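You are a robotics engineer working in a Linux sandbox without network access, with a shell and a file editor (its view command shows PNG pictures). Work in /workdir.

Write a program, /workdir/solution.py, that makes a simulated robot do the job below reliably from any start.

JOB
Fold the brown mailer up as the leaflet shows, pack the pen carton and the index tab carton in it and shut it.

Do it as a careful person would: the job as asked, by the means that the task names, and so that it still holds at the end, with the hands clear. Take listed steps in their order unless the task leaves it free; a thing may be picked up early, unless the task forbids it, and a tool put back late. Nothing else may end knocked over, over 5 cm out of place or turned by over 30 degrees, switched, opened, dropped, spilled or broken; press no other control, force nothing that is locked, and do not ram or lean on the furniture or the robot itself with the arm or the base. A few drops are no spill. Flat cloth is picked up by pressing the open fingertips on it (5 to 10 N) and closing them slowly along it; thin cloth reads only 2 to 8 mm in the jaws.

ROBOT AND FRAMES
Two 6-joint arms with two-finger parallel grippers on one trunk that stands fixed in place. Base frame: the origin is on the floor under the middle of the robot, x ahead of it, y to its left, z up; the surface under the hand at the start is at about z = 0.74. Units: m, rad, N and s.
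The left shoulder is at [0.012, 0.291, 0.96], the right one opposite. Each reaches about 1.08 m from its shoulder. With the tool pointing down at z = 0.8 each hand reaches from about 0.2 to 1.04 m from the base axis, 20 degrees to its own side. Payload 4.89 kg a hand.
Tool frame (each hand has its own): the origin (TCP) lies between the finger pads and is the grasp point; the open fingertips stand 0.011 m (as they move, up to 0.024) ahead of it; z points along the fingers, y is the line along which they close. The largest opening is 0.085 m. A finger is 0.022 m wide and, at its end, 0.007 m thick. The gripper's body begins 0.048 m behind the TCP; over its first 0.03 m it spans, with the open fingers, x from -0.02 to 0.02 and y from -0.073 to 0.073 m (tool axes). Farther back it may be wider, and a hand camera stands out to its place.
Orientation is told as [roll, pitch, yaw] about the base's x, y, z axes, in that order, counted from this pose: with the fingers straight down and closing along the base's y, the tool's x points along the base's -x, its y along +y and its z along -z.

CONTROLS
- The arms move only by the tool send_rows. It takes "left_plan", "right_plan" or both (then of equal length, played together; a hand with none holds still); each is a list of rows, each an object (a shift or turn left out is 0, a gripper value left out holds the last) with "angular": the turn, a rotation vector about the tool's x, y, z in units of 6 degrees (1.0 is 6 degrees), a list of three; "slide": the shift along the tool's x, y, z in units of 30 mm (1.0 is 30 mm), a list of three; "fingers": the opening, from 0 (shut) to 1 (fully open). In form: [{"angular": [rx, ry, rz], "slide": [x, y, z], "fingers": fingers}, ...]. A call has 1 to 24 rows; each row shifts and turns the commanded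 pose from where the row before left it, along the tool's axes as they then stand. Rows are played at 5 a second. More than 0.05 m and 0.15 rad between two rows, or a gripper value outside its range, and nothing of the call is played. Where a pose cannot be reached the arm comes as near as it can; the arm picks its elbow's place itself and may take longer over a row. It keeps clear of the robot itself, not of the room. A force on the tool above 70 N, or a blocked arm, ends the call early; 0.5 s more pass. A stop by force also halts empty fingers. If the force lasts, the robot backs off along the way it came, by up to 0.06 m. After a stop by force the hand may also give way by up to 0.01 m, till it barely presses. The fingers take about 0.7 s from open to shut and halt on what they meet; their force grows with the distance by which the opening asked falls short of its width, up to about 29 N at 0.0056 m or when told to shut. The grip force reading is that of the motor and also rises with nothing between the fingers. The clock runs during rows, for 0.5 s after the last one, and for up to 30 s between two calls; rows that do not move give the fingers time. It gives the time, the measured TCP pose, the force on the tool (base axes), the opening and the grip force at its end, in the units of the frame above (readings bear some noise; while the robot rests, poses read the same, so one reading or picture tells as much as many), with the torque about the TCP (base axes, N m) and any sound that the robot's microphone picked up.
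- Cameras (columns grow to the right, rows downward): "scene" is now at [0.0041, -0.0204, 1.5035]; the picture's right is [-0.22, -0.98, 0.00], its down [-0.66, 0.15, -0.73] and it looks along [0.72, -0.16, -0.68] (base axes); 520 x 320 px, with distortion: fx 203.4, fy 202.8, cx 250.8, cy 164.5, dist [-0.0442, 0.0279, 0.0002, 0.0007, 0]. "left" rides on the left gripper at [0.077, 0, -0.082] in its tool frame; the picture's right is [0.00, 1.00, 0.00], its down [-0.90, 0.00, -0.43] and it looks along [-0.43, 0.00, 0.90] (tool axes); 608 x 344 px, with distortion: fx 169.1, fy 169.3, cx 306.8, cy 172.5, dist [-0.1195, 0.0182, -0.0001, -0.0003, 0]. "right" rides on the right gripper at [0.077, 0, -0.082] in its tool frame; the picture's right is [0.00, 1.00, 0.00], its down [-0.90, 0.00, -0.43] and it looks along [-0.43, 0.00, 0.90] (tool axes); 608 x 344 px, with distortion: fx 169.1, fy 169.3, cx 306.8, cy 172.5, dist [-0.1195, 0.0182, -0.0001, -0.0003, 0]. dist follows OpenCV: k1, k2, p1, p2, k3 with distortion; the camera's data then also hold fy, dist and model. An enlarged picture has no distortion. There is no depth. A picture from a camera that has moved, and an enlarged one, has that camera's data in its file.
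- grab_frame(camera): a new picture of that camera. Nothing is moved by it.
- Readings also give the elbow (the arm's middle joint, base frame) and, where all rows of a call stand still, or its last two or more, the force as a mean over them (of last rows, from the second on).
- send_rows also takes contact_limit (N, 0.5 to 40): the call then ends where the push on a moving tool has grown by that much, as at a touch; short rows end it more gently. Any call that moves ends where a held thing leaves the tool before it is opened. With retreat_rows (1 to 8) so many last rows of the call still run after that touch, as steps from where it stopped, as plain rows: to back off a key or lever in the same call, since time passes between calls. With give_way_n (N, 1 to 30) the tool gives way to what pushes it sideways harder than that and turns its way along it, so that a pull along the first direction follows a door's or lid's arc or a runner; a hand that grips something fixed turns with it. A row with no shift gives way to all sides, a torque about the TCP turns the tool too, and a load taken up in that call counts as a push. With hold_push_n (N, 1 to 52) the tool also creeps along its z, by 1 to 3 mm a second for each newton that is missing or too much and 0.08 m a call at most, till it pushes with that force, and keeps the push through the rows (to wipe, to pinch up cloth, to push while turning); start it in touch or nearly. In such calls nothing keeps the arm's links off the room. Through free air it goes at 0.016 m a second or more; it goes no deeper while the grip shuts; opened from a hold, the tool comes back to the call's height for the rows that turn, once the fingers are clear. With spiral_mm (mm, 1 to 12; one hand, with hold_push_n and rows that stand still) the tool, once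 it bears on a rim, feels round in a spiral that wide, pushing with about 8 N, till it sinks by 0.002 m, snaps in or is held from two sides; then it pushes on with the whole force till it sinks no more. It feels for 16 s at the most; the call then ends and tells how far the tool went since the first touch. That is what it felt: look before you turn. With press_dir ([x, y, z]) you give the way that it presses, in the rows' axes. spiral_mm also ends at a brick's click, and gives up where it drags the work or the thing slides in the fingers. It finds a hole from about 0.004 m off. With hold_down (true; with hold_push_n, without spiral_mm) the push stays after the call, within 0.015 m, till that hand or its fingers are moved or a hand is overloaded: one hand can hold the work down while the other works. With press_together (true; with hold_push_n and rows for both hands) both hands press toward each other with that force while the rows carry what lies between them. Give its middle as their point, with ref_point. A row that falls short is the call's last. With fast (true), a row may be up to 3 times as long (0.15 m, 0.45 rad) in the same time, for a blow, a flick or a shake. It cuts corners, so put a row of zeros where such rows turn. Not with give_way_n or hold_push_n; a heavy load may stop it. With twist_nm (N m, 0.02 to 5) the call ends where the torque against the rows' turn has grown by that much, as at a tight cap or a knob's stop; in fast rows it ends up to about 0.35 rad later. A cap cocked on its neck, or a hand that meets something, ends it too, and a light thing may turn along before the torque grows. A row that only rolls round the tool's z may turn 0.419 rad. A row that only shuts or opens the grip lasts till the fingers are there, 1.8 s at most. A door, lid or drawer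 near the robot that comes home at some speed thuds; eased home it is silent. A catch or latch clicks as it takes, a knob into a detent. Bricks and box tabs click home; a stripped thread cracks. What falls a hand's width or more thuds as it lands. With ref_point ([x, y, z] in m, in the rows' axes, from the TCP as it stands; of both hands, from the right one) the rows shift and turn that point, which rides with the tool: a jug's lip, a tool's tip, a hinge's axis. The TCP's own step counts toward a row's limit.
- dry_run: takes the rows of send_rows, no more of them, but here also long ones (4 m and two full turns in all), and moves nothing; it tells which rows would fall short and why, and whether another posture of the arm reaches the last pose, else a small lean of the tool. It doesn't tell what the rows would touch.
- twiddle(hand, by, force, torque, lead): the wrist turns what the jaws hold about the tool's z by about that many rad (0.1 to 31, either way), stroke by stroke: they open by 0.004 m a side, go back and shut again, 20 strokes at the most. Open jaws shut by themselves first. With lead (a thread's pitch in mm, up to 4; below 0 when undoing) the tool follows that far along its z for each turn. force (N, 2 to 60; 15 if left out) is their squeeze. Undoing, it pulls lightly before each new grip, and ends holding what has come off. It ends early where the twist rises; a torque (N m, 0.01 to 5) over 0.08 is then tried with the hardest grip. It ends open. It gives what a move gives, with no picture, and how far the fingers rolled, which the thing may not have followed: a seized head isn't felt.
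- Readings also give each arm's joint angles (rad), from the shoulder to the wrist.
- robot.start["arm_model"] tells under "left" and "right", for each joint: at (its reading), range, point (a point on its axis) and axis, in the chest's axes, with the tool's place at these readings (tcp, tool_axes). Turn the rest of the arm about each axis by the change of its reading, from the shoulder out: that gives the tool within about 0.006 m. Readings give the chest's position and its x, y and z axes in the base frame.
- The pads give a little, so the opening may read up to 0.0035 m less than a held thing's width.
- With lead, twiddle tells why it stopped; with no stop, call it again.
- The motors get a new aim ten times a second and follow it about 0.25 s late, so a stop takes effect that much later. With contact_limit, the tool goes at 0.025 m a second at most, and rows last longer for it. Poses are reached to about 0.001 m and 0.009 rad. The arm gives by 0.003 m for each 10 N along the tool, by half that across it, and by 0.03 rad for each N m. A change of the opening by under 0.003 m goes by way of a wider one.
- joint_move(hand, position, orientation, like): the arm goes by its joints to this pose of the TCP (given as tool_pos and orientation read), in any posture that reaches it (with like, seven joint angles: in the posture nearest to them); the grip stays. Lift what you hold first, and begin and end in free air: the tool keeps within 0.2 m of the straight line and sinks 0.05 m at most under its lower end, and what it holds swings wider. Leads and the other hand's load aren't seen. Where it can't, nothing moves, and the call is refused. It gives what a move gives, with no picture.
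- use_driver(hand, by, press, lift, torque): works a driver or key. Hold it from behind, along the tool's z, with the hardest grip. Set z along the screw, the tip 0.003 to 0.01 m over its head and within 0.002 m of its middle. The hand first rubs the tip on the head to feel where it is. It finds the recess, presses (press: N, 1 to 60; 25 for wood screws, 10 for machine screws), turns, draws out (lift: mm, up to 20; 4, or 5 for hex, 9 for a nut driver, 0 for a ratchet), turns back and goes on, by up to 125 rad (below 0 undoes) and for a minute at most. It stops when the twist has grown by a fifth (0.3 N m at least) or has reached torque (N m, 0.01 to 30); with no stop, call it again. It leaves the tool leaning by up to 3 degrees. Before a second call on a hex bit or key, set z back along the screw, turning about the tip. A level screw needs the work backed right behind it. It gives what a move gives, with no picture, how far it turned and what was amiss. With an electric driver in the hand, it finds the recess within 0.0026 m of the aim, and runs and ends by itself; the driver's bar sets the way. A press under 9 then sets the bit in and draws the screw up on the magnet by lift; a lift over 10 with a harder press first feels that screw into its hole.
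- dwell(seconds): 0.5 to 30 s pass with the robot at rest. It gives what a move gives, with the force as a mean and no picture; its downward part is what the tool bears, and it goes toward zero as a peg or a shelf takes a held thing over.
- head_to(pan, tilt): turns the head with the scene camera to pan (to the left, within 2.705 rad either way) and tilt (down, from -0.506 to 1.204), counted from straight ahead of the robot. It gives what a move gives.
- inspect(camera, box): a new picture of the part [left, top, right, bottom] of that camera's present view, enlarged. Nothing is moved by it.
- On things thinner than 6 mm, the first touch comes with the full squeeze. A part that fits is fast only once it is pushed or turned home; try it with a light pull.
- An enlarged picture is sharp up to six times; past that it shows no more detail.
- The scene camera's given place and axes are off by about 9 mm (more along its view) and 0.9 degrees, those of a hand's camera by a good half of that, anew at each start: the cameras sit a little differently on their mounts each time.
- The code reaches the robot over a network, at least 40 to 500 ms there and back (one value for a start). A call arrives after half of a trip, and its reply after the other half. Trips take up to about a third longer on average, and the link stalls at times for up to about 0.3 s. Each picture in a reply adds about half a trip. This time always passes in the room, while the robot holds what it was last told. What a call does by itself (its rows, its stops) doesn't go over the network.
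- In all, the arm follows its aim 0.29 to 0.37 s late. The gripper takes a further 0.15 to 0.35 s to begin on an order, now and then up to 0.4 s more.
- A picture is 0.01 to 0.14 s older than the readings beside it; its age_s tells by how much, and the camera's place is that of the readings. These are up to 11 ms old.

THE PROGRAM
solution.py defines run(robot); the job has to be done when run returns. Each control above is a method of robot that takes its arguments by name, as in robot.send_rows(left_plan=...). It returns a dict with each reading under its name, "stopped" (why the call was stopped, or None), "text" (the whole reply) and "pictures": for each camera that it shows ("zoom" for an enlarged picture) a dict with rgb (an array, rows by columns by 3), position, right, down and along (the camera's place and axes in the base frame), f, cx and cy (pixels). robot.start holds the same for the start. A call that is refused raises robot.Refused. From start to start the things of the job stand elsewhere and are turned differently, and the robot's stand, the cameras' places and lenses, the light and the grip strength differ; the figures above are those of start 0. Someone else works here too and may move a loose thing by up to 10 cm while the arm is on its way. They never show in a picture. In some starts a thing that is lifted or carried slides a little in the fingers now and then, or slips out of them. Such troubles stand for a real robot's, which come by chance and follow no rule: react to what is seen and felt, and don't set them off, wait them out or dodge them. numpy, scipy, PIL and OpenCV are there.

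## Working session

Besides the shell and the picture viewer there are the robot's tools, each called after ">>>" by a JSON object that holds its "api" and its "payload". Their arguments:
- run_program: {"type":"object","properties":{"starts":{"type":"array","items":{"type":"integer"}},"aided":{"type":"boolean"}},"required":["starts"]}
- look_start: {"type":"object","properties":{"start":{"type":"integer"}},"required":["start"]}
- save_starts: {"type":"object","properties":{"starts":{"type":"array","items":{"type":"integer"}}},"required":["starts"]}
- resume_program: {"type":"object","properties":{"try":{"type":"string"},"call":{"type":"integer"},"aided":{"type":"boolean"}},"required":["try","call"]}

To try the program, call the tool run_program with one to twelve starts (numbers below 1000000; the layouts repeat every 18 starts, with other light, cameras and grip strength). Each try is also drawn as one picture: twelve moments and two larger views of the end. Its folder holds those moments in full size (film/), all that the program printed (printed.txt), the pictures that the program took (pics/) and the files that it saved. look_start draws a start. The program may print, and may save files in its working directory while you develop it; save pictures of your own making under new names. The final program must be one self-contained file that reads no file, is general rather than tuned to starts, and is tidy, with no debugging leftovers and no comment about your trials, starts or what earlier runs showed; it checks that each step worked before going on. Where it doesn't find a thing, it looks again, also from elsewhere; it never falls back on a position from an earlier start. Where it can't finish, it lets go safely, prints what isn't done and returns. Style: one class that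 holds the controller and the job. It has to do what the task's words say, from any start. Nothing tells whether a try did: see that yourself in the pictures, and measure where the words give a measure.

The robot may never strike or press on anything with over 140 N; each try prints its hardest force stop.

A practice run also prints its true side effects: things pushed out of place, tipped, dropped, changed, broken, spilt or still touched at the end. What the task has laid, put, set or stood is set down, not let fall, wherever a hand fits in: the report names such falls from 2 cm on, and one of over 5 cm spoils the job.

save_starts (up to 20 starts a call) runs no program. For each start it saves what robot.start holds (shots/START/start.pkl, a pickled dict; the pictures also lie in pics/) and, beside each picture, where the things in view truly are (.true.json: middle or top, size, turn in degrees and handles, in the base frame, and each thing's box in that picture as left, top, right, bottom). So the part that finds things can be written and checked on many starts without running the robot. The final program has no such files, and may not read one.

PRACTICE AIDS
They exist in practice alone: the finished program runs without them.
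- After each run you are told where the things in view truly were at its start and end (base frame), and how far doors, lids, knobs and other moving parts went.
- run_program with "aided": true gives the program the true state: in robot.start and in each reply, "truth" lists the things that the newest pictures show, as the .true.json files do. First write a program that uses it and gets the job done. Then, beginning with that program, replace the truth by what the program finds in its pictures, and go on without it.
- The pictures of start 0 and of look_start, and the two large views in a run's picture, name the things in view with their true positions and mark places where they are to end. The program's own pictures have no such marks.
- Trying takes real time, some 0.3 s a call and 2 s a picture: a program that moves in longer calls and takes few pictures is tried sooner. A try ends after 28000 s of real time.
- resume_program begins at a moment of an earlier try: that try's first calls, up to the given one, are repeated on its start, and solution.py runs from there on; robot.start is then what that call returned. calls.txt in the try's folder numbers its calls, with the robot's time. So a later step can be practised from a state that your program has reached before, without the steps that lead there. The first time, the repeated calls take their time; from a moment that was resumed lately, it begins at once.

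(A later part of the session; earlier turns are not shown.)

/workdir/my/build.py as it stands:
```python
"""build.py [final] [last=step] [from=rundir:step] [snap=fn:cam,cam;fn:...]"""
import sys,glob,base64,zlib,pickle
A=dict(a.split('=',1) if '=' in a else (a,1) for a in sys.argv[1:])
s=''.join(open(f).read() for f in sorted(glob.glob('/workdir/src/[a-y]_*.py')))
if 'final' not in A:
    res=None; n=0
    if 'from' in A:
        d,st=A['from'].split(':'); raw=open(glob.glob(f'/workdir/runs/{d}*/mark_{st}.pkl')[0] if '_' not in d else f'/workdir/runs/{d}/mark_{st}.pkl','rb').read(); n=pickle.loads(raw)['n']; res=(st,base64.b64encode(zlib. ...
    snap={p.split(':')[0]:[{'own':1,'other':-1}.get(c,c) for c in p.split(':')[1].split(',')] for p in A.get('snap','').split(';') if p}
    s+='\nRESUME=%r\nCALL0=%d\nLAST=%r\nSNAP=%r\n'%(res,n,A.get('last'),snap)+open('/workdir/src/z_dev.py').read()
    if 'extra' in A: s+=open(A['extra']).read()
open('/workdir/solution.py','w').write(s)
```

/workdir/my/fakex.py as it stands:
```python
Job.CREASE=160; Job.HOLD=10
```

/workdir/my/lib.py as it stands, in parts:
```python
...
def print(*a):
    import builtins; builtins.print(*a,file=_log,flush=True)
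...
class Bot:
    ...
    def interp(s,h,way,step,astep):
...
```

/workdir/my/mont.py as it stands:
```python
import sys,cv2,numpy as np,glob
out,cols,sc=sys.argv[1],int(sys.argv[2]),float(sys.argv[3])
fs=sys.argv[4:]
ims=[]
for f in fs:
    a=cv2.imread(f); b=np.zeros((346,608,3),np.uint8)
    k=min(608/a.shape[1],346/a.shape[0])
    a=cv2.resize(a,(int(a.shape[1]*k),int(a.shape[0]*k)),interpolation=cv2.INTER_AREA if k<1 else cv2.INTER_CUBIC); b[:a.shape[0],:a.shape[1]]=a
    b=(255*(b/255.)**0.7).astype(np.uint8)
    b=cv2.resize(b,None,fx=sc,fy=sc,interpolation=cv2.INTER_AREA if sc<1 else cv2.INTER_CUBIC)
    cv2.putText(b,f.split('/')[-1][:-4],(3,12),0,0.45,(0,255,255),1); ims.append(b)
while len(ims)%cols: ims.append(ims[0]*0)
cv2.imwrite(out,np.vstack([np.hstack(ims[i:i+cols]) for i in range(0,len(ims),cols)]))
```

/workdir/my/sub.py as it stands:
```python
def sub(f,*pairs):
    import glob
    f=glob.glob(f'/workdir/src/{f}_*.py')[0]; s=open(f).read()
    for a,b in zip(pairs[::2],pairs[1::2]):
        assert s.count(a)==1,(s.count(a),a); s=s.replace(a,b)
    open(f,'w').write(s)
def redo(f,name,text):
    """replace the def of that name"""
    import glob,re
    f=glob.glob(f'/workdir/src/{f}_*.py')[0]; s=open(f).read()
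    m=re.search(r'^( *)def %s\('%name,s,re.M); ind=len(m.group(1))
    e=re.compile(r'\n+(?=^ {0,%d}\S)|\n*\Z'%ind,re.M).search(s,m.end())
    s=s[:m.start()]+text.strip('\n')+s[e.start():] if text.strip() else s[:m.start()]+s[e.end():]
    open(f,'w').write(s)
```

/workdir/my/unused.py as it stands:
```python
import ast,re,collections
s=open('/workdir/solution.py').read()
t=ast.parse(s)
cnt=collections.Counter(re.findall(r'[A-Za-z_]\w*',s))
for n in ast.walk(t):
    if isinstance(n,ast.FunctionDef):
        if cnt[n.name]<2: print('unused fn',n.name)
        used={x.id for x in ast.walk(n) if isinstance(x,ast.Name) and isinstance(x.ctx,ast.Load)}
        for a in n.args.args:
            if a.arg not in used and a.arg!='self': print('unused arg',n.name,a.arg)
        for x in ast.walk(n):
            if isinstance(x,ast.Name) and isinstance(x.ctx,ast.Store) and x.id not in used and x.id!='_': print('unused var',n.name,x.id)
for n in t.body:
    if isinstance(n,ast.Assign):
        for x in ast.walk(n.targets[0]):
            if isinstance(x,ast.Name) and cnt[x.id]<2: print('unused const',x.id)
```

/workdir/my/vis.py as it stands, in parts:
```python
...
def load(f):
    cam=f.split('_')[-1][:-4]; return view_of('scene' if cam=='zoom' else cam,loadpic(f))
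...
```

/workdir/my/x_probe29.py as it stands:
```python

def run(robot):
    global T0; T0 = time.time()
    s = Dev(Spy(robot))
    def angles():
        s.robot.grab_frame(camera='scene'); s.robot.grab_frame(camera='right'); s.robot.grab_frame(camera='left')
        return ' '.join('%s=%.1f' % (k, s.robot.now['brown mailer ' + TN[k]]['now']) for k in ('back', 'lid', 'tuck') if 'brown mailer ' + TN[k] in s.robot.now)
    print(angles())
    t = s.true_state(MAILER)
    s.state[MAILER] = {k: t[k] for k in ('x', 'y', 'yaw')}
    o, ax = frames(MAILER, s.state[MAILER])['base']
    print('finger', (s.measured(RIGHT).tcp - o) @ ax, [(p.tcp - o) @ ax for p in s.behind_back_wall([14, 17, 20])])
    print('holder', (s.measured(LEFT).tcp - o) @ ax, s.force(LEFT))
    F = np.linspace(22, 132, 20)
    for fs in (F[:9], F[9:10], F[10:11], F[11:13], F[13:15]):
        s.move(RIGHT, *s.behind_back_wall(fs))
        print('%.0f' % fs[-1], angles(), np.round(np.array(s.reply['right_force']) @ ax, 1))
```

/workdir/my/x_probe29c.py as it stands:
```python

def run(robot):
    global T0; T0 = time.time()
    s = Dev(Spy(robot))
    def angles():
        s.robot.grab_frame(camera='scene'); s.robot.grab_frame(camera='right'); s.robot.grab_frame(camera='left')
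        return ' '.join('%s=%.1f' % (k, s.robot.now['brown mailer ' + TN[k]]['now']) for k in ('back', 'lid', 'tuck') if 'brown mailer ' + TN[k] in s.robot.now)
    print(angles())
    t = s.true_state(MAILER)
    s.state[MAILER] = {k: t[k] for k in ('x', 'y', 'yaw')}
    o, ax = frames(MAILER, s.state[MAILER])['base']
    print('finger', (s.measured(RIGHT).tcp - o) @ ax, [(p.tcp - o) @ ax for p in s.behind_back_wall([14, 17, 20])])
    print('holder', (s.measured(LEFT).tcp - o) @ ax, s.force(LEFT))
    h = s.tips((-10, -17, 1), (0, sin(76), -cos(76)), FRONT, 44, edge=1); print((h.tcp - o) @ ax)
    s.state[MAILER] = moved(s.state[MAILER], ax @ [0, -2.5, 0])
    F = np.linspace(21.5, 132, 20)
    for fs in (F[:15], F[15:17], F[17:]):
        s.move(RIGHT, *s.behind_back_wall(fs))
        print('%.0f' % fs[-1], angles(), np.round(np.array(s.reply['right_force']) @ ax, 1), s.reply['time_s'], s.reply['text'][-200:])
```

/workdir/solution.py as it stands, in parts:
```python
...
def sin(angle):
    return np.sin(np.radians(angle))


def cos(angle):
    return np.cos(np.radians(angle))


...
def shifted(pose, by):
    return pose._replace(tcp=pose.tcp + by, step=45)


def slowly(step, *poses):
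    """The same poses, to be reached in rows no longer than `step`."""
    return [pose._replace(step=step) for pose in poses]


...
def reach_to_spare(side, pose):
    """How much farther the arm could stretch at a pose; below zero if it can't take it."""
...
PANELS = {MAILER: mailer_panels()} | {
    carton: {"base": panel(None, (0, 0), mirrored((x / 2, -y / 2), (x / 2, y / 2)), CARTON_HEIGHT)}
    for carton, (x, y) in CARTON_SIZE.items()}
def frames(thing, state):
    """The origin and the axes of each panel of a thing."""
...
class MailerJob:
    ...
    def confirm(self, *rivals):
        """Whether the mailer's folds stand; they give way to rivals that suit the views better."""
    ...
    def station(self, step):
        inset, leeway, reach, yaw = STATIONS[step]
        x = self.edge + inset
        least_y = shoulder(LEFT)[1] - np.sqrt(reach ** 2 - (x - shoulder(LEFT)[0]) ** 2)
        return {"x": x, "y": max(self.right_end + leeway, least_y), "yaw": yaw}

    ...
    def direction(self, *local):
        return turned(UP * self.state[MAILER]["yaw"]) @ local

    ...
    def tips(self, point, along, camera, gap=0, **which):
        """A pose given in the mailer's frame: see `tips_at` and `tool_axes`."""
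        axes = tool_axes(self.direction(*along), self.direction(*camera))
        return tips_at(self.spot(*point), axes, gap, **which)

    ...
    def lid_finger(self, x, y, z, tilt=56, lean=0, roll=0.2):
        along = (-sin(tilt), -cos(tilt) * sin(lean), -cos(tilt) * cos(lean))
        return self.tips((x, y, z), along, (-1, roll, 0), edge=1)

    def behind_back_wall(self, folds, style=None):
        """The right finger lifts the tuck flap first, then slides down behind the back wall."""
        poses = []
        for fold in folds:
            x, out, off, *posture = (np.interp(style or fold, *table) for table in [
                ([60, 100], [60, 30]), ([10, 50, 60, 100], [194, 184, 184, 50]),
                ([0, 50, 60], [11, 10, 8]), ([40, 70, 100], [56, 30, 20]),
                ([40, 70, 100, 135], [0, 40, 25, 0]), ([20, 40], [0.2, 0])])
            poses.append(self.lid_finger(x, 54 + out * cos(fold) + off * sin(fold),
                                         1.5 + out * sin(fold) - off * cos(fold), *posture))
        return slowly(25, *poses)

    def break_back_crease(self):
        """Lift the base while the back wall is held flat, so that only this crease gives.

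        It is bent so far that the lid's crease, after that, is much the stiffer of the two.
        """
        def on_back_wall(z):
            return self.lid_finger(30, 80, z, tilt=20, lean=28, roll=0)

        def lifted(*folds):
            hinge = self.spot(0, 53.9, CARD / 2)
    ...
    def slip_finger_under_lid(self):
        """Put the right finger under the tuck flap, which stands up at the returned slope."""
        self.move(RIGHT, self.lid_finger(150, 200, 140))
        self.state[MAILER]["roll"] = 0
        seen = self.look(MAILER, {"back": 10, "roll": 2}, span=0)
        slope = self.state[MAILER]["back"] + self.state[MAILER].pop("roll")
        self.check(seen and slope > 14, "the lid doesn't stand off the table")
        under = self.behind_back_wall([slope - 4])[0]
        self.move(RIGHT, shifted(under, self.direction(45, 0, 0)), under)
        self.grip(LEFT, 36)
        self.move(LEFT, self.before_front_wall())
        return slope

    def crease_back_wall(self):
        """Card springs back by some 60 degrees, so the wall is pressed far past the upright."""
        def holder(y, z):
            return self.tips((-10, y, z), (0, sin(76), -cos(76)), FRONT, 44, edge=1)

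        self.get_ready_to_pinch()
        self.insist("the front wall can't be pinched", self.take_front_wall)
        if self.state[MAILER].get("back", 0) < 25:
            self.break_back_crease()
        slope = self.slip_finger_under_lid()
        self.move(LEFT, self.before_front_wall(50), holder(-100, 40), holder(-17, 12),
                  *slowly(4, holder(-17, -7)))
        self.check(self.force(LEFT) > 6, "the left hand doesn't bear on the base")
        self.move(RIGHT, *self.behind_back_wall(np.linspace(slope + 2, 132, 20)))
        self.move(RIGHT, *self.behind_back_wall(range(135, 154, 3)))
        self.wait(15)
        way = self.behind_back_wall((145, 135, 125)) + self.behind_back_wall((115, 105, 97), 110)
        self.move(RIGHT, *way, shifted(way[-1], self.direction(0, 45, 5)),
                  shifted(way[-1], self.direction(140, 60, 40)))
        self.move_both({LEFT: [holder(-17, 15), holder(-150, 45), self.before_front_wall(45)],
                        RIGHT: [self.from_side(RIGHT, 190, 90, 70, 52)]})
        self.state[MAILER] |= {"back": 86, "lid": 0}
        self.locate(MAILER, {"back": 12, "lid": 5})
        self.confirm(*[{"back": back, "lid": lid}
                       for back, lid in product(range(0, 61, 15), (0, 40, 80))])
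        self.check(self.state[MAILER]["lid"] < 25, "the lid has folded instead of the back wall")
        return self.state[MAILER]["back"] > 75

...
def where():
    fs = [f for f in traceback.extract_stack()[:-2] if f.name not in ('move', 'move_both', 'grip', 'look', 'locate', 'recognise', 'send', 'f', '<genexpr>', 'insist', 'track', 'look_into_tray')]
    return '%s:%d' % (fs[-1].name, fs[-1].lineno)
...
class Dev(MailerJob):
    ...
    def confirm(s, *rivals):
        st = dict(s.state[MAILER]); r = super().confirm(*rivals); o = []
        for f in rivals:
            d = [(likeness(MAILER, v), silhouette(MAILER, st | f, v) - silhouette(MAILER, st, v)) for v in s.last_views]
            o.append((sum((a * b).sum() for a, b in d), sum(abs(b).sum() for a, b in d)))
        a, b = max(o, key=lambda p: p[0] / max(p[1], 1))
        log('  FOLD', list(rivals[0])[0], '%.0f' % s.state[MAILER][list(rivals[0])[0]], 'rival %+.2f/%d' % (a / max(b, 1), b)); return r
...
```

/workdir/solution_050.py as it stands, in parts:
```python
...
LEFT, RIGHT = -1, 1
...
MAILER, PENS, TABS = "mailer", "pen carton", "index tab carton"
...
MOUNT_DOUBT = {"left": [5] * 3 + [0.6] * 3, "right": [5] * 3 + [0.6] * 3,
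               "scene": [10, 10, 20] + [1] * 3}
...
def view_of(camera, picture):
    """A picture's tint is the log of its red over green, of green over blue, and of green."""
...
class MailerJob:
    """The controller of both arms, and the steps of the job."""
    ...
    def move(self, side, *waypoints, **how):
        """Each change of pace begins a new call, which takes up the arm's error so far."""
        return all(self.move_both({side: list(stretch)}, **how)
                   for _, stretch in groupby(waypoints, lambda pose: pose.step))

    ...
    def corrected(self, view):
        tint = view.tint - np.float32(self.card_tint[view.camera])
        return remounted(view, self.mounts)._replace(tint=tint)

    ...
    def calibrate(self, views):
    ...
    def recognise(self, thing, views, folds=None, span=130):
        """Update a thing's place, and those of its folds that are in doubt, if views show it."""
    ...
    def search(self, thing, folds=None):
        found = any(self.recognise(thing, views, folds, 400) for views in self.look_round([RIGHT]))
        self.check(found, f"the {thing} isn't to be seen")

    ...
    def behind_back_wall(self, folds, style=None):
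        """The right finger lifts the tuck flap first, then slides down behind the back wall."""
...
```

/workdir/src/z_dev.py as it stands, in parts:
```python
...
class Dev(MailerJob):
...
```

```bash
cd /workdir && for s in 29 32; do grep -A60 -m1 "break_back_crease" runs/055_start$s/log.txt | cut -c1-130; done; ls runs/055_start29/pics | grep zoom.png | tail -14 | tr '\n' ' '; python my/mont.py /tmp/m.png 3 0.8 $(ls runs/055_start29/pics/*zoom.png | tail -8 | head -6)
```

```text
[68 89s] break_back_crease:1134 R e0,3,1 F1 w0  
[70 91s] break_back_crease:1134 R e1,1,5 F9 w0  
[72 94s] break_back_crease:1135 L F3 w3 R e2,-1,5 F8 w0 fw=2 bw=80 
[75 101s] break_back_crease:1137 L F1 w3 R e1,1,5 F10 w0 bw=49 
[77 104s] break_back_crease:1138 R e1,2,2 F1 w0  
[79 107s] break_back_crease:1139 L F1 w3 fw=-1 bw=37 
[81 109s] slip_finger_under_lid:1144 R F2 w0  
  SEE[85] slip_finger_under_lid:1146 mai ok 431/658 431/658 431/658 (620,-366,-106) err 1.7 0.3 0.2 back=37(37) roll=-0 | 
[86 113s] slip_finger_under_lid:1150 R e-0,1,3 F1 w0  
[87 114s] slip_finger_under_lid:1150 R e-1,-3,-0 F1 w0  
[88 116s] slip_finger_under_lid:1151 L F1 w36  
[89 117s] slip_finger_under_lid:1152 L F1 w36  
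[90 121s] crease_back_wall:1165 L e-2,1,3 F1 w44  
[91 123s] crease_back_wall:1165 L e1,1,9 F20 w44  
[92 124s] crease_back_wall:1168 L e1,1,9 F21 w44 R F1 w0 bw=45 
SWEEP back=44.7 lid=0.5 tuck=-0.0 (1, 'wing')=0.1
[94 125s] crease_back_wall:1168 L e1,1,9 F20 w44 R F1 w0 bw=54 l=2 
SWEEP back=53.6 lid=2.3 tuck=0.0 (1, 'wing')=0.1
[96 127s] crease_back_wall:1168 L e1,1,9 F20 w44 R e-0,2,1 F1 w0 bw=63 
SWEEP back=62.8 lid=3.5 tuck=-0.5 (1, 'wing')=0.1
[98 128s] crease_back_wall:1168 L e1,1,9 F21 w44 R e-1,-0,-2 F1 w0 bw=72 l=6 
SWEEP back=72.0 lid=5.5 tuck=0.3 (1, 'wing')=0.1
[100 131s] crease_back_wall:1168 L e2,1,9 F20 w44 R F1 w0 bw=82 
SWEEP back=82.0 lid=6.0 tuck=0.1 (1, 'wing')=0.1
[102 132s] crease_back_wall:1168 L e2,1,9 F20 w44 R F3 w0 bw=93 
SWEEP back=92.8 lid=4.1 tuck=0.1 (1, 'wing')=0.1
[104 133s] crease_back_wall:1168 L e2,1,9 F21 w44 R F4 w0 bw=103 l=1 
SWEEP back=103.3 lid=0.8 tuck=0.1 (1, 'wing')=0.1
[106 135s] crease_back_wall:1168 L e2,1,9 F21 w44 R F3 w0 bw=112 
SWEEP back=112.5 lid=0.8 (1, 'wing')=0.1
[108 136s] crease_back_wall:1168 L e2,1,9 F21 w44 R F3 w0 bw=121 
SWEEP back=121.2 lid=0.8 (1, 'wing')=0.1
[110 138s] crease_back_wall:1168 L e2,1,9 F20 w44 R e4,-0,2 F3 w0 bw=129 
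SWEEP back=129.4 lid=0.8 (1, 'wing')=0.1
[112 140s] crease_back_wall:1169 L e0,1,9 F21 w44 R e4,-1,5 F12 w0 bw=143 lbe=-18 rbe=-18 
[114 158s] crease_back_wall:1172 L e0,0,9 F22 w44 R e3,1,2 F0 w0 bw=102 lbe=-12 rbe=-12 
[115 160s] crease_back_wall:1172 L e0,0,9 F21 w44 R e-1,1,3 F1 w0 bw=86 
[116 165s] crease_back_wall:1174 L e4,1,-3 F1 w36 R e-0,-0,-3 F1 w0  
  SEE[120] crease_back_wall:1177 mai ok 409/566 409/565 408/566 (619,-365,-107) err 1.3 1.7 0.0 back=86(86) lid=1(1) | 
  FOLD back 86 rival -0.54/6613
MARK raise_front_wall call 120 real 272
END real 272
[76 105s] break_back_crease:1134 R F1 w0  
[78 106s] break_back_crease:1134 R e-0,-0,5 F11 w0  
[80 110s] break_back_crease:1135 L F3 w3 R e1,-1,5 F10 w0 fw=3 bw=80 
[83 116s] break_back_crease:1137 L F2 w3 R e1,0,5 F10 w0 fw=1 bw=48 
[85 119s] break_back_crease:1138 R e-0,-1,2 F1 w0  
[87 122s] break_back_crease:1139 L e0,-2,-0 F3 w3 bw=37 
[89 123s] slip_finger_under_lid:1144 R F1 w0  
  SEE[93] slip_finger_under_lid:1146 mai ok 418/677 418/678 417/675 (719,-289,-106) err 1.0 -1.3 0.1 back=38(37) roll=-0 | 
[94 127s] slip_finger_under_lid:1150 R F1 w0  
[95 128s] slip_finger_under_lid:1150 R F0 w0  
[96 130s] slip_finger_under_lid:1151 L e0,-2,-1 F2 w36  
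[97 131s] slip_finger_under_lid:1152 L F1 w36  
[98 135s] crease_back_wall:1165 L F1 w44  
[99 137s] crease_back_wall:1165 L e0,-1,9 F16 w44  
[100 138s] crease_back_wall:1168 L e0,-1,9 F15 w44 R F1 w0 bw=46 
SWEEP back=46.3 lid=0.8 tuck=0.0 (1, 'wing')=0.2
[102 140s] crease_back_wall:1168 L e0,-1,9 F17 w44 R F1 w0 bw=54 l=2 
SWEEP back=54.5 lid=2.4 tuck=0.0 (1, 'wing')=0.2
[104 141s] crease_back_wall:1168 L e0,-1,9 F16 w44 R F0 w0 bw=63 
SWEEP back=63.3 lid=3.8 tuck=0.0 (1, 'wing')=0.2
[106 143s] crease_back_wall:1168 L e0,-1,9 F16 w44 R F1 w0 bw=73 l=6 
SWEEP back=73.0 lid=5.6 tuck=0.1 (1, 'wing')=0.2
[108 144s] crease_back_wall:1168 L e0,-1,9 F15 w44 R F2 w0 bw=83 
SWEEP back=82.6 lid=5.8 tuck=-0.1 (1, 'wing')=0.2
[110 146s] crease_back_wall:1168 L e0,-1,9 F16 w44 R F2 w0 bw=93 l=4 
SWEEP back=92.9 lid=3.9 tuck=-0.1 (1, 'wing')=0.3
[112 147s] crease_back_wall:1168 L e0,-1,9 F16 w44 R F3 w0 bw=105 l=1 
SWEEP back=105.4 lid=0.9 tuck=-0.1 (1, 'wing')=0.3
[114 149s] crease_back_wall:1168 L e0,-1,9 F16 w44 R F3 w0 bw=114 
SWEEP back=114.6 lid=0.9 (1, 'wing')=0.3
[116 150s] crease_back_wall:1168 L e0,-1,9 F17 w44 R F2 w0 bw=124 
SWEEP back=124.1 lid=0.9 (1, 'wing')=0.3
[118 152s] crease_back_wall:1168 L e0,-1,9 F17 w44 R F3 w0 bw=133 
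SWEEP back=132.9 lid=0.9 tuck=-0.1 (1, 'wing')=0.3
[120 154s] crease_back_wall:1169 L e-0,-1,9 F16 w44 R e3,-2,5 F14 w0 bw=145 lbe=-22 rbe=-22 
[122 172s] crease_back_wall:1172 L e-1,-1,9 F16 w44 R F1 w0 bw=104 lbe=-13 rbe=-13 
[123 174s] crease_back_wall:1172 L e-0,-1,9 F16 w44 R F0 w0 bw=87 
[124 178s] crease_back_wall:1174 L F1 w36 R e3,2,0 F1 w0  
  SEE[128] crease_back_wall:1177 mai ok 417/559 416/558 416/559 (717,-288,-107) err 0.4 0.1 -0.4 back=87(87) lid=1(1) | 
  FOLD back 87 rival -0.52/6303
MARK raise_front_wall call 128 real 280
END real 280
033_zoom.png 043_zoom.png 052_zoom.png 062_zoom.png 069_zoom.png 079_zoom.png 082_zoom.png 084_zoom.png 087_zoom.png 091_zoom.png 093_zoom.png 096_zoom.png 101_zoom.png 142_zoom.png 
```

View /tmp/m.png

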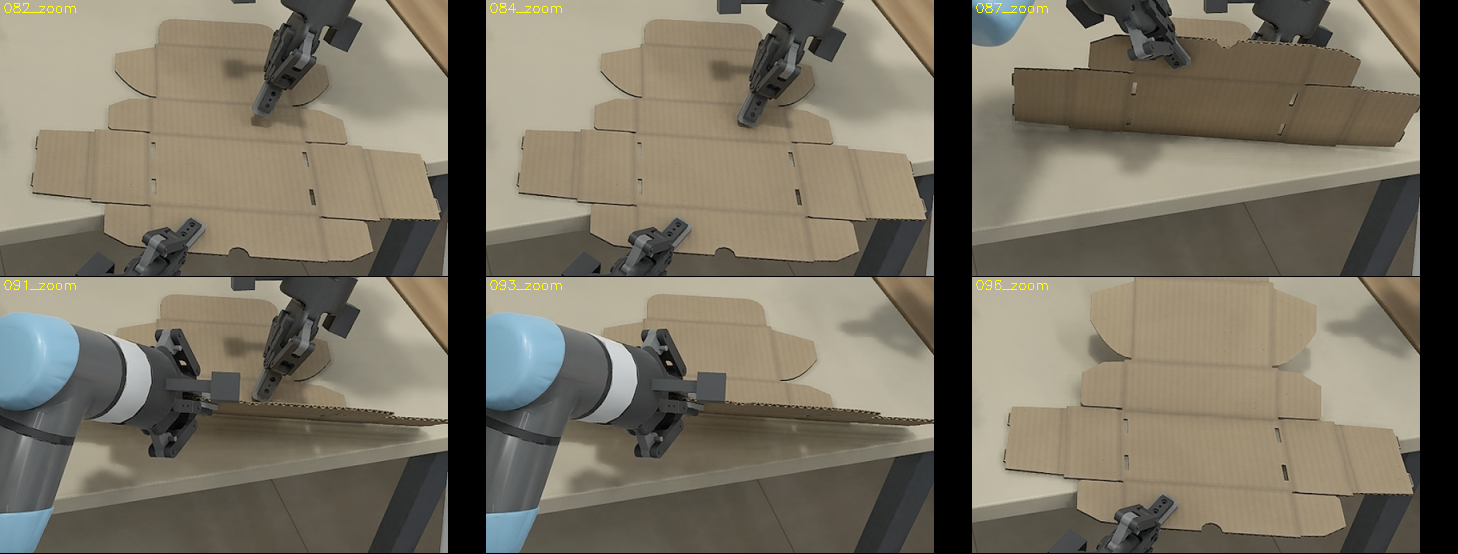

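```bash
cd /workdir && cat > /tmp/est.py <<'E'
import sys,json,glob; sys.path.insert(0,'/workdir')
from solution_050 import *
from PIL import Image
d='/workdir/runs/050_start29/pics/'
def pic(n):
    f=glob.glob(d+'%03d_*.png'%n)[0]; p=json.load(open(f[:-3]+'json')); p['rgb']=np.array(Image.open(f).convert('RGB'))
    return view_of({'zoom':'scene'}.get(f.split('_')[-1][:-4],f.split('_')[-1][:-4]),p)
j=MailerJob.__new__(MailerJob); j.card_tint=dict.fromkeys(MOUNT_DOUBT,0); j.mounts={}; j.state={}
print(j.calibrate([pic(n+k) for n in (3,9,15) for k in range(3)]),j.state)
j.state[MAILER]={'x':622,'y':-368,'yaw':-106,'back':18,'lid':0,'roll':0}
print(j.recognise(MAILER,[j.corrected(pic(n)) for n in (89,90,91)],{'back':10,'roll':2},0),j.state)
import pickle; pickle.dump((j.card_tint,j.mounts,j.state),open('/tmp/cal29.pkl','wb'))
E
python /tmp/est.py
```

```text
True {'mailer': {'x': np.float64(783.9919203488903), 'y': np.float64(-417.63629969658416), 'yaw': np.float64(-50.98239267500131)}}
True {'mailer': {'x': np.float64(620.4021812325049), 'y': np.float64(-365.2717482899972), 'yaw': np.float64(-106.08014971804114), 'back': np.float64(16.36094681802869), 'lid': 0, 'roll': np.float64(-0.9239516584908749)}}
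```

```bash
cd /workdir && python - <<'E'
import re
old=open('solution_050.py').read()
m=re.search(r'    def behind_back_wall.*?return slowly\(25, \*poses\)\n',old,re.S).group(0)
s=open('my/x_probe29.py').read()
s=s[:s.index("    print('finger'")]+'''    s.state[MAILER] = {'x': 620.4, 'y': -365.27, 'yaw': -106.08}
    F = np.linspace(21.44, 132, 20)
    for fs in (F[:14], F[14:]):
        s.move(RIGHT, *s.behind_back_wall(fs))
        print('%.0f' % fs[-1], angles(), np.round(np.array(s.reply['right_force']) @ ax, 1), s.reply['time_s'])
'''
open('my/x_probe29c.py','w').write('\nclass Dev(Dev):\n'+m+s)
E
python my/build.py extra=my/x_probe29c.py
```

```text
(no output)
```

>>> {"api": "resume_program", "payload": {"try": "050_start29", "call": 84, "aided": true}}

```text
start 29: the program ran to its end; ended at 123 s after 12 calls; force stops 0; side effects: order box is still touched; order box lid is still touched; order box flap is still touched; picture: runs/056_start29/film.png
truly, at the start (base frame, m): brown mailer middle [0.783, -0.419, 0.741], turned -51.0 degrees; pen carton middle [0.778, -0.088, 0.749], turned 3.0 degrees; brown mailer inside top [0.786, -0.416, 0.743], turned -51.0 degrees; index tab carton middle [0.933, -0.111, 0.749], turned 23.0 degrees; figure six block middle [0.68, 0.082, 0.765], turned -93.0 degrees; figure two block middle [0.67, 0.172, 0.765], turned -84.0 degrees; figure three block middle [0.79, 0.057, 0.765], turned -85.0 degrees; brown mailer left front ear middle [0.647, -0.382, 0.741], turned to -0.0 degrees (shut 90.0, open 0.0); word block middle [0.67, 0.282, 0.765], turned -92.0 degrees; brown mailer left inner wall middle [0.663, -0.27, 0.741], turned to 0.0 degrees (shut 90.0, open 0.0); brown mailer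 left wall top middle [0.684, -0.296, 0.741], turned to 0.0 degrees (shut 90.0, open 0.0); brown mailer left outer wall middle [0.705, -0.322, 0.741], turned to -0.0 degrees (shut 90.0, open 0.0); brown mailer front wall middle [0.718, -0.472, 0.741], turned to 0.0 degrees (shut 90.0, open 0.0); grooved post middle [0.9, 0.049, 0.798], turned -180.0 degrees; grooved post middle [0.9, 0.101, 0.798], turned -180.0 degrees; sign foot middle [0.8, 0.28, 0.771], turned -90.0 degrees
truly, at the end (base frame, m): brown mailer middle [0.624, -0.366, 0.741], turned -104.0 degrees; pen carton middle [0.778, -0.088, 0.749], turned 3.0 degrees; brown mailer inside top [0.628, -0.367, 0.743], turned -104.0 degrees; index tab carton middle [0.933, -0.111, 0.749], turned 23.0 degrees; brown mailer tuck flap middle [0.574, -0.354, 0.778], turned to -37.3 degrees (shut 90.0, open 0.0); brown mailer front wall middle [0.542, -0.346, 0.741], turned to -0.2 degrees (shut 90.0, open 0.0); brown mailer lid middle [0.647, -0.372, 0.784], turned to 126.0 degrees (shut 90.0, open 0.0); brown mailer right lid wing middle [0.621, -0.473, 0.784], turned to 0.1 degrees (shut 90.0, open 0.0); brown mailer back wall middle [0.686, -0.382, 0.77], turned to 70.8 degrees (shut 90.0, open 0.0); brown mailer right outer wall middle [0.594, -0.487, 0.742], turned to 0.1 degrees (shut 90.0, open 0.0); brown mailer left lid wing middle [0.672, -0.271, 0.784], turned to 0.2 degrees (shut 90.0, open 0.0); brown mailer left front ear middle [0.57, -0.236, 0.741], turned to 0.1 degrees (shut 90.0, open 0.0); brown mailer left outer wall middle [0.654, -0.246, 0.742], turned to 0.5 degrees (shut 90.0, open 0.0); brown mailer right wall top middle [0.586, -0.52, 0.742], turned to -0.0 degrees (shut 90.0, open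 0.0); brown mailer right front ear middle [0.516, -0.457, 0.741], turned to 0.0 degrees (shut 90.0, open 0.0); brown mailer left back ear middle [0.713, -0.271, 0.769], turned to 0.3 degrees (shut 90.0, open 0.0)
truly, parts that move: brown mailer left front ear turns from 90 (shut) to 0 (open) degrees: -0 at the start, -0 to 0.1 on the way, 0.1 at the end; brown mailer left inner wall turns from 90 (shut) to 0 (open) degrees: 0 at the start, 0 to 0 on the way, 0 at the end; brown mailer left wall top turns from 90 (shut) to 0 (open) degrees: 0 at the start, 0 to 0 on the way, -0 at the end; brown mailer left outer wall turns from 90 (shut) to 0 (open) degrees: -0 at the start, -0 to 0.5 on the way, 0.5 at the end; brown mailer front wall turns from 90 (shut) to 0 (open) degrees: 0 at the start, -0.2 to 0 on the way, -0.2 at the end; brown mailer right lid wing turns from 90 (shut) to 0 (open) degrees: 0.1 at the start, 0.1 to 0.1 on the way, 0.1 at the end; brown mailer tuck flap turns from 90 (shut) to 0 (open) degrees: 0 at the start, -37.3 to 0 on the way, -37.3 at the end; brown mailer lid turns from 90 (shut) to 0 (open) degrees: 0.3 at the start, 0.3 to 126 on the way, 126 at the end
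back=16.2 lid=0.3 tuck=0.0
97 back=72.3 lid=68.1 tuck=-8.0 [0.8 0.6 4. ] 120.2
132 back=70.8 lid=126.0 tuck=-37.3 [ 1.8  5.1 23. ] 122.8
```

```bash
cd /workdir && sed -i 's/for fs in (F\[:14\], F\[14:\]):/for fs in (F[:11], F[11:12], F[12:13]):/' my/x_probe29c.py && python my/build.py extra=my/x_probe29c.py
```

```text
(no output)
```

>>> {"api": "resume_program", "payload": {"try": "050_start29", "call": 84, "aided": true}}

```text
start 29: the program ran to its end; ended at 124 s after 16 calls; force stops 0; side effects: order box is still touched; order box lid is still touched; picture: runs/057_start29/film.png
truly, at the start (base frame, m): brown mailer middle [0.783, -0.419, 0.741], turned -51.0 degrees; pen carton middle [0.778, -0.088, 0.749], turned 3.0 degrees; brown mailer inside top [0.786, -0.416, 0.743], turned -51.0 degrees; index tab carton middle [0.933, -0.111, 0.749], turned 23.0 degrees; figure six block middle [0.68, 0.082, 0.765], turned -93.0 degrees; figure two block middle [0.67, 0.172, 0.765], turned -84.0 degrees; figure three block middle [0.79, 0.057, 0.765], turned -85.0 degrees; brown mailer left front ear middle [0.647, -0.382, 0.741], turned to -0.0 degrees (shut 90.0, open 0.0); word block middle [0.67, 0.282, 0.765], turned -92.0 degrees; brown mailer left inner wall middle [0.663, -0.27, 0.741], turned to 0.0 degrees (shut 90.0, open 0.0); brown mailer left wall top middle [0.684, -0.296, 0.741], turned to 0.0 degrees (shut 90.0, open 0.0); brown mailer left outer wall middle [0.705, -0.322, 0.741], turned to -0.0 degrees (shut 90.0, open 0.0); brown mailer front wall middle [0.718, -0.472, 0.741], turned to 0.0 degrees (shut 90.0, open 0.0); grooved post middle [0.9, 0.049, 0.798], turned -180.0 degrees; grooved post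 middle [0.9, 0.101, 0.798], turned -180.0 degrees; sign foot middle [0.8, 0.28, 0.771], turned -90.0 degrees
truly, at the end (base frame, m): brown mailer middle [0.625, -0.366, 0.741], turned -103.0 degrees; pen carton middle [0.778, -0.088, 0.749], turned 3.0 degrees; brown mailer inside top [0.628, -0.367, 0.743], turned -103.0 degrees; index tab carton middle [0.933, -0.111, 0.749], turned 23.0 degrees; brown mailer right lid wing middle [0.652, -0.479, 0.835], turned to 0.1 degrees (shut 90.0, open 0.0); brown mailer front wall middle [0.543, -0.346, 0.741], turned to -0.2 degrees (shut 90.0, open 0.0); brown mailer lid middle [0.676, -0.378, 0.835], turned to 70.0 degrees (shut 90.0, open 0.0); brown mailer tuck flap middle [0.632, -0.368, 0.899], turned to -12.1 degrees (shut 90.0, open 0.0); brown mailer back wall middle [0.693, -0.382, 0.768], turned to 58.8 degrees (shut 90.0, open 0.0); brown mailer right back ear middle [0.666, -0.492, 0.766], turned to 0.1 degrees (shut 90.0, open 0.0); brown mailer left front ear middle [0.57, -0.236, 0.742], turned to 0.5 degrees (shut 90.0, open 0.0); brown mailer left outer wall middle [0.653, -0.245, 0.742], turned to 0.5 degrees (shut 90.0, open 0.0); brown mailer right front ear middle [0.518, -0.457, 0.741], turned to 0.0 degrees (shut 90.0, open 0.0); brown mailer right outer wall middle [0.596, -0.486, 0.742], turned to 0.1 degrees (shut 90.0, open 0.0); brown mailer left back ear middle [0.718, -0.271, 0.766], turned to 0.3 degrees (shut 90.0, open 0.0); brown mailer left lid wing middle [0.699, -0.276, 0.835], turned to 0.2 degrees (shut 90.0, open 0.0)
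truly, parts that move: brown mailer left front ear turns from 90 (shut) to 0 (open) degrees: -0 at the start, -0 to 0.5 on the way, 0.5 at the end; brown mailer left inner wall turns from 90 (shut) to 0 (open) degrees: 0 at the start, 0 to 0 on the way, 0 at the end; brown mailer left wall top turns from 90 (shut) to 0 (open) degrees: 0 at the start, 0 to 0 on the way, -0 at the end; brown mailer left outer wall turns from 90 (shut) to 0 (open) degrees: -0 at the start, -0 to 0.5 on the way, 0.5 at the end; brown mailer front wall turns from 90 (shut) to 0 (open) degrees: 0 at the start, -0.2 to 0 on the way, -0.2 at the end; brown mailer right lid wing turns from 90 (shut) to 0 (open) degrees: 0.1 at the start, 0.1 to 0.1 on the way, 0.1 at the end; brown mailer tuck flap turns from 90 (shut) to 0 (open) degrees: 0 at the start, -19.5 to 0 on the way, -12.1 at the end; brown mailer lid turns from 90 (shut) to 0 (open) degrees: 0.3 at the start, 0.3 to 70 on the way, 70 at the end
back=16.2 lid=0.3 tuck=0.0
80 back=61.2 lid=33.8 tuck=-19.5 [ 9.2  3.4 11.5] 119.6
85 back=52.8 lid=63.1 tuck=-12.1 [-0.5  0.7  2.2] 121.3
91 back=58.8 lid=70.0 tuck=-12.1 [0.4 0.8 3.6] 122.9
```

```bash
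cd /workdir && python my/mont.py /tmp/m.png 2 1 $(ls runs/057_start29/pics/*right.png | tail -3) $(ls runs/056_start29/pics/*right.png | tail -2 | head -1)
```

```text
(no output)
```

View /tmp/m.png

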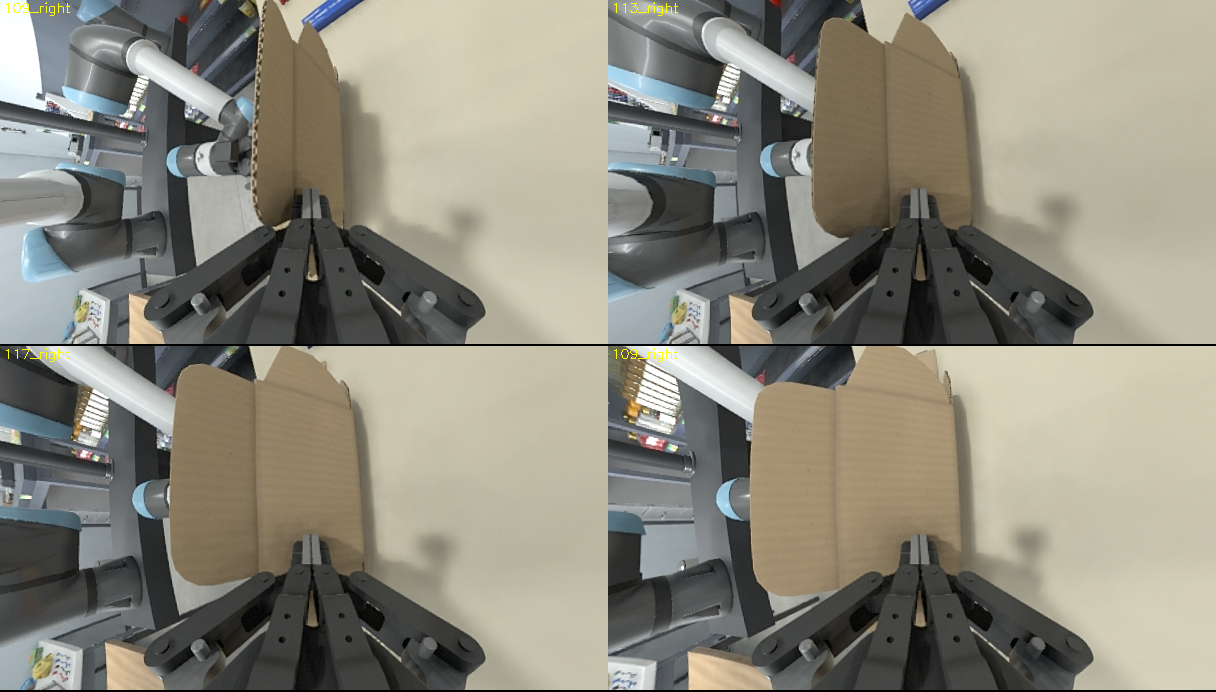

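```bash
cd /workdir && python my/build.py final && cat > my/hook.py <<'E'
import sys; sys.path.insert(0,'/workdir')
import solution as S, solution_050 as O
from solution import *
def ring(s,y,r,x): return np.array([(xx,sg*(y+r*sin(a)),23.8-(s+r*cos(a))) for a in range(0,360,20) for xx in np.linspace(-x,x,5) for sg in (1,-1)])
PAD=np.array([(x,y,23.8-s) for x in np.linspace(-11,11,5) for y in (-8,8) for s in np.linspace(0,37,20)])
PARTS={'link':ring(44.5,7.5,5.5,19.5),'coupler':ring(51,25.5,6,13.5),'knuckle':np.vstack([ring(s,y,6.5,13.5) for s,y in np.linspace((65,37),(87.7,55.2),4)]),'cam':np.array([(x,y,z) for x in (57,77,100) for y in (-22,22) for z in (-110,-70)])}
def polys():
    F=frames(MAILER,{'x':0,'y':0,'yaw':0})
    return [np.float32((F[n][0]+PANELS[MAILER][n].corners)[:,:2]-[0,53.9]) for n in ('back','lid','tuck',(1,'wing'),(1,'back ear'))]
P=polys()
def out(q): return np.array([max(0,-max(cv2.pointPolygonTest(p,(float(a),float(b)),True) for p in P)) for a,b in q])
def check(j,poses,fs):
    o,ax=frames(MAILER,j.state[MAILER])['base']
    for f,p in zip(fs,poses):
        loc=lambda Q:(p.tcp+Q@p.axes.T-o)@ax-[0,53.9,0]
        q=loc(PAD); r=np.hypot(q[:,1],q[:,2]); a=np.degrees(np.arctan2(q[:,2],q[:,1])+1.5/r); ins=out(np.c_[q[:,0],r])==0
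        k=np.argmax(np.where(ins,a,-99)); A=a[k]; res=[]
        for n,Q in PARTS.items():
            q=loc(Q); res.append('%s %5.1f'%(n,np.maximum(np.where((d:=out(np.c_[q[:,0],q[:,1]*cos(A)+q[:,2]*sin(A)]))>0,d,-99),q[:,1]*sin(A)-q[:,2]*cos(A)-1.5).min()))
        print('f%3d sheet %3.0f r%3.0f load %2.0f'%(f,A,r[k],max(0,r[k]-61)/r[k]*min(A-37,43+(A-80)/4)),*res,'reach %.0f'%reach_to_spare(RIGHT,p))
def job(M):
    j=M.MailerJob.__new__(M.MailerJob); j.edge,j.right_end=690,-650; j.state={MAILER:j.station(RIGHT)}; return j
if __name__=='__main__':
    fs=range(66,112,4); print('050'); j=job(O); check(j,j.behind_back_wall(fs),fs)
    K=np.array([(20,60,190,11,56,0),(40,60,186,11,56,0),(60,62,180,9,48,35),(72,63,145,13,42,45),(82,60,125,13,28,46),(102,30,50,8,20,24),(135,30,50,8,20,0)])
    fs=[33,40,50,*range(56,112,4),120,132]; j=job(S); ps=[]
    for f in fs:
        x,r,off,*po=[np.interp(f,K[:,0],c) for c in K.T[1:]]
        ps.append(j.lid_finger(x,54+r*cos(f)+off*sin(f),1.5+r*sin(f)-off*cos(f),*po,0))
    print('new'); check(j,ps,fs)
E
python my/hook.py
```

```text
050
f 66 sheet  67 r200 load 21 link   9.7 coupler  16.6 knuckle  28.4 cam  68.5 reach 114
f 70 sheet  70 r174 load 22 link   9.2 coupler  16.9 knuckle  29.7 cam  70.5 reach 103
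f 74 sheet  75 r159 load 24 link   3.6 coupler   8.5 knuckle  21.1 cam  51.4 reach 98
f 78 sheet  80 r148 load 25 link   8.5 coupler  -1.2 knuckle  12.0 cam  43.2 reach 91
f 82 sheet  84 r137 load 24 link  10.5 coupler   0.1 knuckle   2.7 cam  32.0 reach 97
f 86 sheet  88 r124 load 23 link  10.1 coupler   1.1 knuckle  -3.2 cam  36.2 reach 115
f 90 sheet  92 r111 load 21 link  11.7 coupler   0.5 knuckle  -2.9 cam  40.3 reach 133
f 94 sheet  97 r 99 load 18 link  13.2 coupler   1.3 knuckle  -2.7 cam  44.4 reach 148
f 98 sheet 101 r 86 load 14 link  14.8 coupler   3.6 knuckle   0.1 cam  48.4 reach 162
f102 sheet 106 r 74 load  9 link  16.5 coupler   5.9 knuckle   1.5 cam  52.5 reach 174
f106 sheet 110 r 61 load  0 link  18.2 coupler   8.4 knuckle   4.9 cam  56.6 reach 184
f110 sheet 115 r 48 load  0 link  20.1 coupler  11.1 knuckle  10.1 cam  61.0 reach 192
new
f 33 sheet  34 r187 load -2 link  10.6 coupler  17.1 knuckle  14.7 cam  31.5 reach 111
f 40 sheet  41 r187 load  3 link  10.6 coupler  18.5 knuckle  18.5 cam  39.8 reach 123
f 50 sheet  51 r191 load 10 link  12.1 coupler  17.9 knuckle  28.9 cam  60.4 reach 87
f 56 sheet  56 r193 load 13 link  12.8 coupler  19.5 knuckle  32.0 cam  68.9 reach 61
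f 60 sheet  61 r164 load 15 link  12.8 coupler  21.0 knuckle  34.4 cam  67.7 reach 45
f 64 sheet  65 r155 load 17 link   9.1 coupler  17.0 knuckle  30.6 cam  55.2 reach 44
f 68 sheet  69 r145 load 19 link  13.9 coupler  15.1 knuckle  26.5 cam  49.8 reach 42
f 72 sheet  73 r136 load 20 link   9.8 coupler  14.3 knuckle  23.3 cam  41.6 reach 40
f 76 sheet  77 r130 load 21 link  11.7 coupler  10.3 knuckle  17.5 cam  50.1 reach 36
f 80 sheet  81 r125 load 22 link  15.3 coupler  11.8 knuckle  12.2 cam  57.3 reach 32
f 84 sheet  85 r114 load 21 link  17.4 coupler   8.3 knuckle  12.1 cam  60.3 reach 43
f 88 sheet  89 r100 load 18 link  17.8 coupler   8.6 knuckle   8.0 cam  60.1 reach 67
f 92 sheet  94 r 85 load 13 link  18.4 coupler   9.1 knuckle   7.3 cam  60.1 reach 91
f 96 sheet  99 r 71 load  6 link  19.1 coupler   9.9 knuckle   8.1 cam  60.5 reach 113
f100 sheet 104 r 56 load  0 link  20.0 coupler  11.1 knuckle  10.1 cam  61.6 reach 134
f104 sheet 109 r 49 load  0 link  20.9 coupler  12.4 knuckle  12.1 cam  63.5 reach 152
f108 sheet 113 r 49 load  0 link  21.5 coupler  13.3 knuckle  13.3 cam  65.3 reach 169
f120 sheet 125 r 50 load  0 link  23.0 coupler  15.9 knuckle  16.9 cam  70.4 reach 219
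f132 sheet 137 r 50 load  0 link  24.5 coupler  18.4 knuckle  20.4 cam  75.2 reach 268
```

```bash
cd /workdir && cat > /tmp/e52.py <<'E'
from sub import *
redo('d','lid_finger','''
    def lid_finger(self, x, y, z, tilt=56, lean=0):
        along = (-sin(tilt), -cos(tilt) * sin(lean), -cos(tilt) * cos(lean))
        return self.tips((x, y, z), along, (-1, 0, 0), edge=1)
''')
redo('d','behind_back_wall','''
    def behind_back_wall(self, folds, style=None):
        """The right finger lifts the tuck flap first, then slides down behind the back wall.

        Before it slides it leans away, so that its linkage can't catch on the card's edge.
        """
        stages, *tables = np.transpose([
            # fold, X, out from the hinge, off the card, tilt, lean
            (40, 60, 186, 11, 56, 0),
            (60, 62, 180, 9, 48, 35),
            (72, 63, 140, 13, 42, 46),
            (82, 58, 112, 13, 28, 47),
            (102, 30, 50, 8, 20, 24),
            (135, 30, 50, 8, 20, 0)])
        poses = []
        for fold in folds:
            x, out, off, *posture = (np.interp(style or fold, stages, table) for table in tables)
            poses.append(self.lid_finger(x, 54 + out * cos(fold) + off * sin(fold),
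                                         1.5 + out * sin(fold) - off * cos(fold), *posture))
        return slowly(25, *poses)
''')
sub('d','tilt=20, lean=28, roll=0)','tilt=20, lean=28)','slope > 14','slope > 24','.get("back", 0) < 25','.get("back", 0) < 30')
E
PYTHONPATH=my python /tmp/e52.py && python my/build.py final && python - <<'E'
import sys; sys.path.insert(0,'my')
from hook import *
j=job(S); fs=[21,33,*range(60,104,4)]; check(j,j.behind_back_wall(fs),fs)
for e,r in [(590,-700),(590,-550),(690,-700),(690,-550)]:
    j.edge,j.right_end=e,r; j.state={MAILER:j.station(RIGHT)}
    print([round(reach_to_spare(RIGHT,p)) for p in [j.lid_finger(150,200,140),*j.behind_back_wall([21,33,60,72,78]),shifted(j.behind_back_wall([33])[0],j.direction(45,0,0))]])
E
cat >> /tmp/est.py <<'E'
import solution as N
k=N.MailerJob.__new__(N.MailerJob); k.card_tint,k.mounts=j.card_tint,j.mounts
for n in (112,154):
    k.state={MAILER:{'x':620.4,'y':-365.3,'yaw':-106,'back':86,'lid':0}}; k.last_views=[k.corrected(pic(n+i)) for i in range(3)]
    print(k.recognise(MAILER,k.last_views,{"back": 12, "lid": 5}),{a:round(float(b)) for a,b in k.state[MAILER].items()})
    print(k.confirm(*[{"back": back, "lid": lid} for back, lid in product(range(0, 61, 15), (0, 40, 80))]),k.state[MAILER]['back'],k.state[MAILER]['lid'])
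E
python /tmp/est.py | tail -4
```

```text
f 21 sheet  22 r183 load -10 link  10.6 coupler  11.8 knuckle   4.2 cam  15.2 reach 97
f 33 sheet  34 r185 load -2 link  10.6 coupler  15.8 knuckle  13.4 cam  30.3 reach 112
f 60 sheet  61 r164 load 15 link  12.8 coupler  21.0 knuckle  34.4 cam  67.7 reach 45
f 64 sheet  65 r153 load 17 link   8.7 coupler  16.5 knuckle  30.0 cam  55.9 reach 44
f 68 sheet  69 r142 load 18 link  13.1 coupler  15.1 knuckle  25.5 cam  46.7 reach 42
f 72 sheet  73 r131 load 19 link   8.6 coupler  14.3 knuckle  23.3 cam  43.7 reach 39
f 76 sheet  77 r122 load 20 link  12.2 coupler   9.8 knuckle  16.7 cam  52.1 reach 36
f 80 sheet  81 r113 load 20 link  15.8 coupler   6.6 knuckle  12.6 cam  59.3 reach 32
f 84 sheet  85 r103 load 18 link  17.9 coupler   8.9 knuckle  10.0 cam  62.0 reach 42
f 88 sheet  89 r 91 load 15 link  18.3 coupler   9.2 knuckle   7.9 cam  61.5 reach 66
f 92 sheet  94 r 79 load 10 link  18.7 coupler   9.7 knuckle   8.0 cam  61.2 reach 90
f 96 sheet  99 r 67 load  4 link  19.3 coupler  10.3 knuckle   8.7 cam  61.3 reach 112
f100 sheet 104 r 55 load  0 link  20.1 coupler  11.3 knuckle  10.4 cam  61.9 reach 134
[162, 161, 175, 109, 108, 108, 165]
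[214, 199, 214, 145, 140, 135, 211]
[116, 97, 112, 45, 39, 34, 110]
[124, 102, 117, 50, 43, 38, 117]
True {'x': 625, 'y': -365, 'yaw': -104, 'back': 66, 'lid': 7}
False 30 80
True {'x': 622, 'y': -364, 'yaw': -106, 'back': 67, 'lid': 6}
False 30 80
```

```bash
cd /workdir && python my/build.py && timeout 500 python my/fake2.py 0 17 2>&1 | tail; python my/build.py final && python my/unused.py; awk 'length>100' solution.py; cp solution.py solution_058.py; cp -r src src_bak58
```

```text
   drag:872 right slack 0.019 row 1/8
   fold_ear:1219 right table -7.0
  edge 639.5 -595 t 927 dragm(161,-351,74) push(184,-395,44) dragm(149,-373,44) push(146,-423,14) dragm(124,-334,14) push(98,-376,-16) push(112,-384,-46) push(70,-308,-76) push(39,-291,-97) dragm(24,-308,-97) dragi(212,-76,-12)
Traceback (most recent call last):
  File "/workdir/my/fake2.py", line 64, in <module>
    F=Fake(n); J=Job(F); J.o=[]; print('start',n); J.run(); print('  edge',J.edge,J.right_end,'t %.0f'%F.t,*J.o)
  File "/workdir/my/fake2.py", line 12, in __init__
    d=[d for d in sorted(glob.glob(f'/workdir/runs/*_start{n}')) if d[14:17]>='035' and len(glob.glob(d+'/pics/00[45]_zoom.png')) and len(glob.glob(d+'/pics/*.png'))>=12][0]
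      ~~~~~~~~~~~~~~~~~~~~~~~~~~~~~~~~~~~~~~~~~~~~~~~~~~~~~~~~~~~~~~~~~~~~~~~~~~~~~~~~~~~~~~~~~~~~~~~~~~~~~~~~~~~~~~~~~~~~~~~~~~~~~~~~~~~~~~~~~~~~~~~~~~~~~~~~~~~~~~~~~~~~^^^
IndexError: list index out of range
unused var scan score
unused var scan score
unused fn __init__
```

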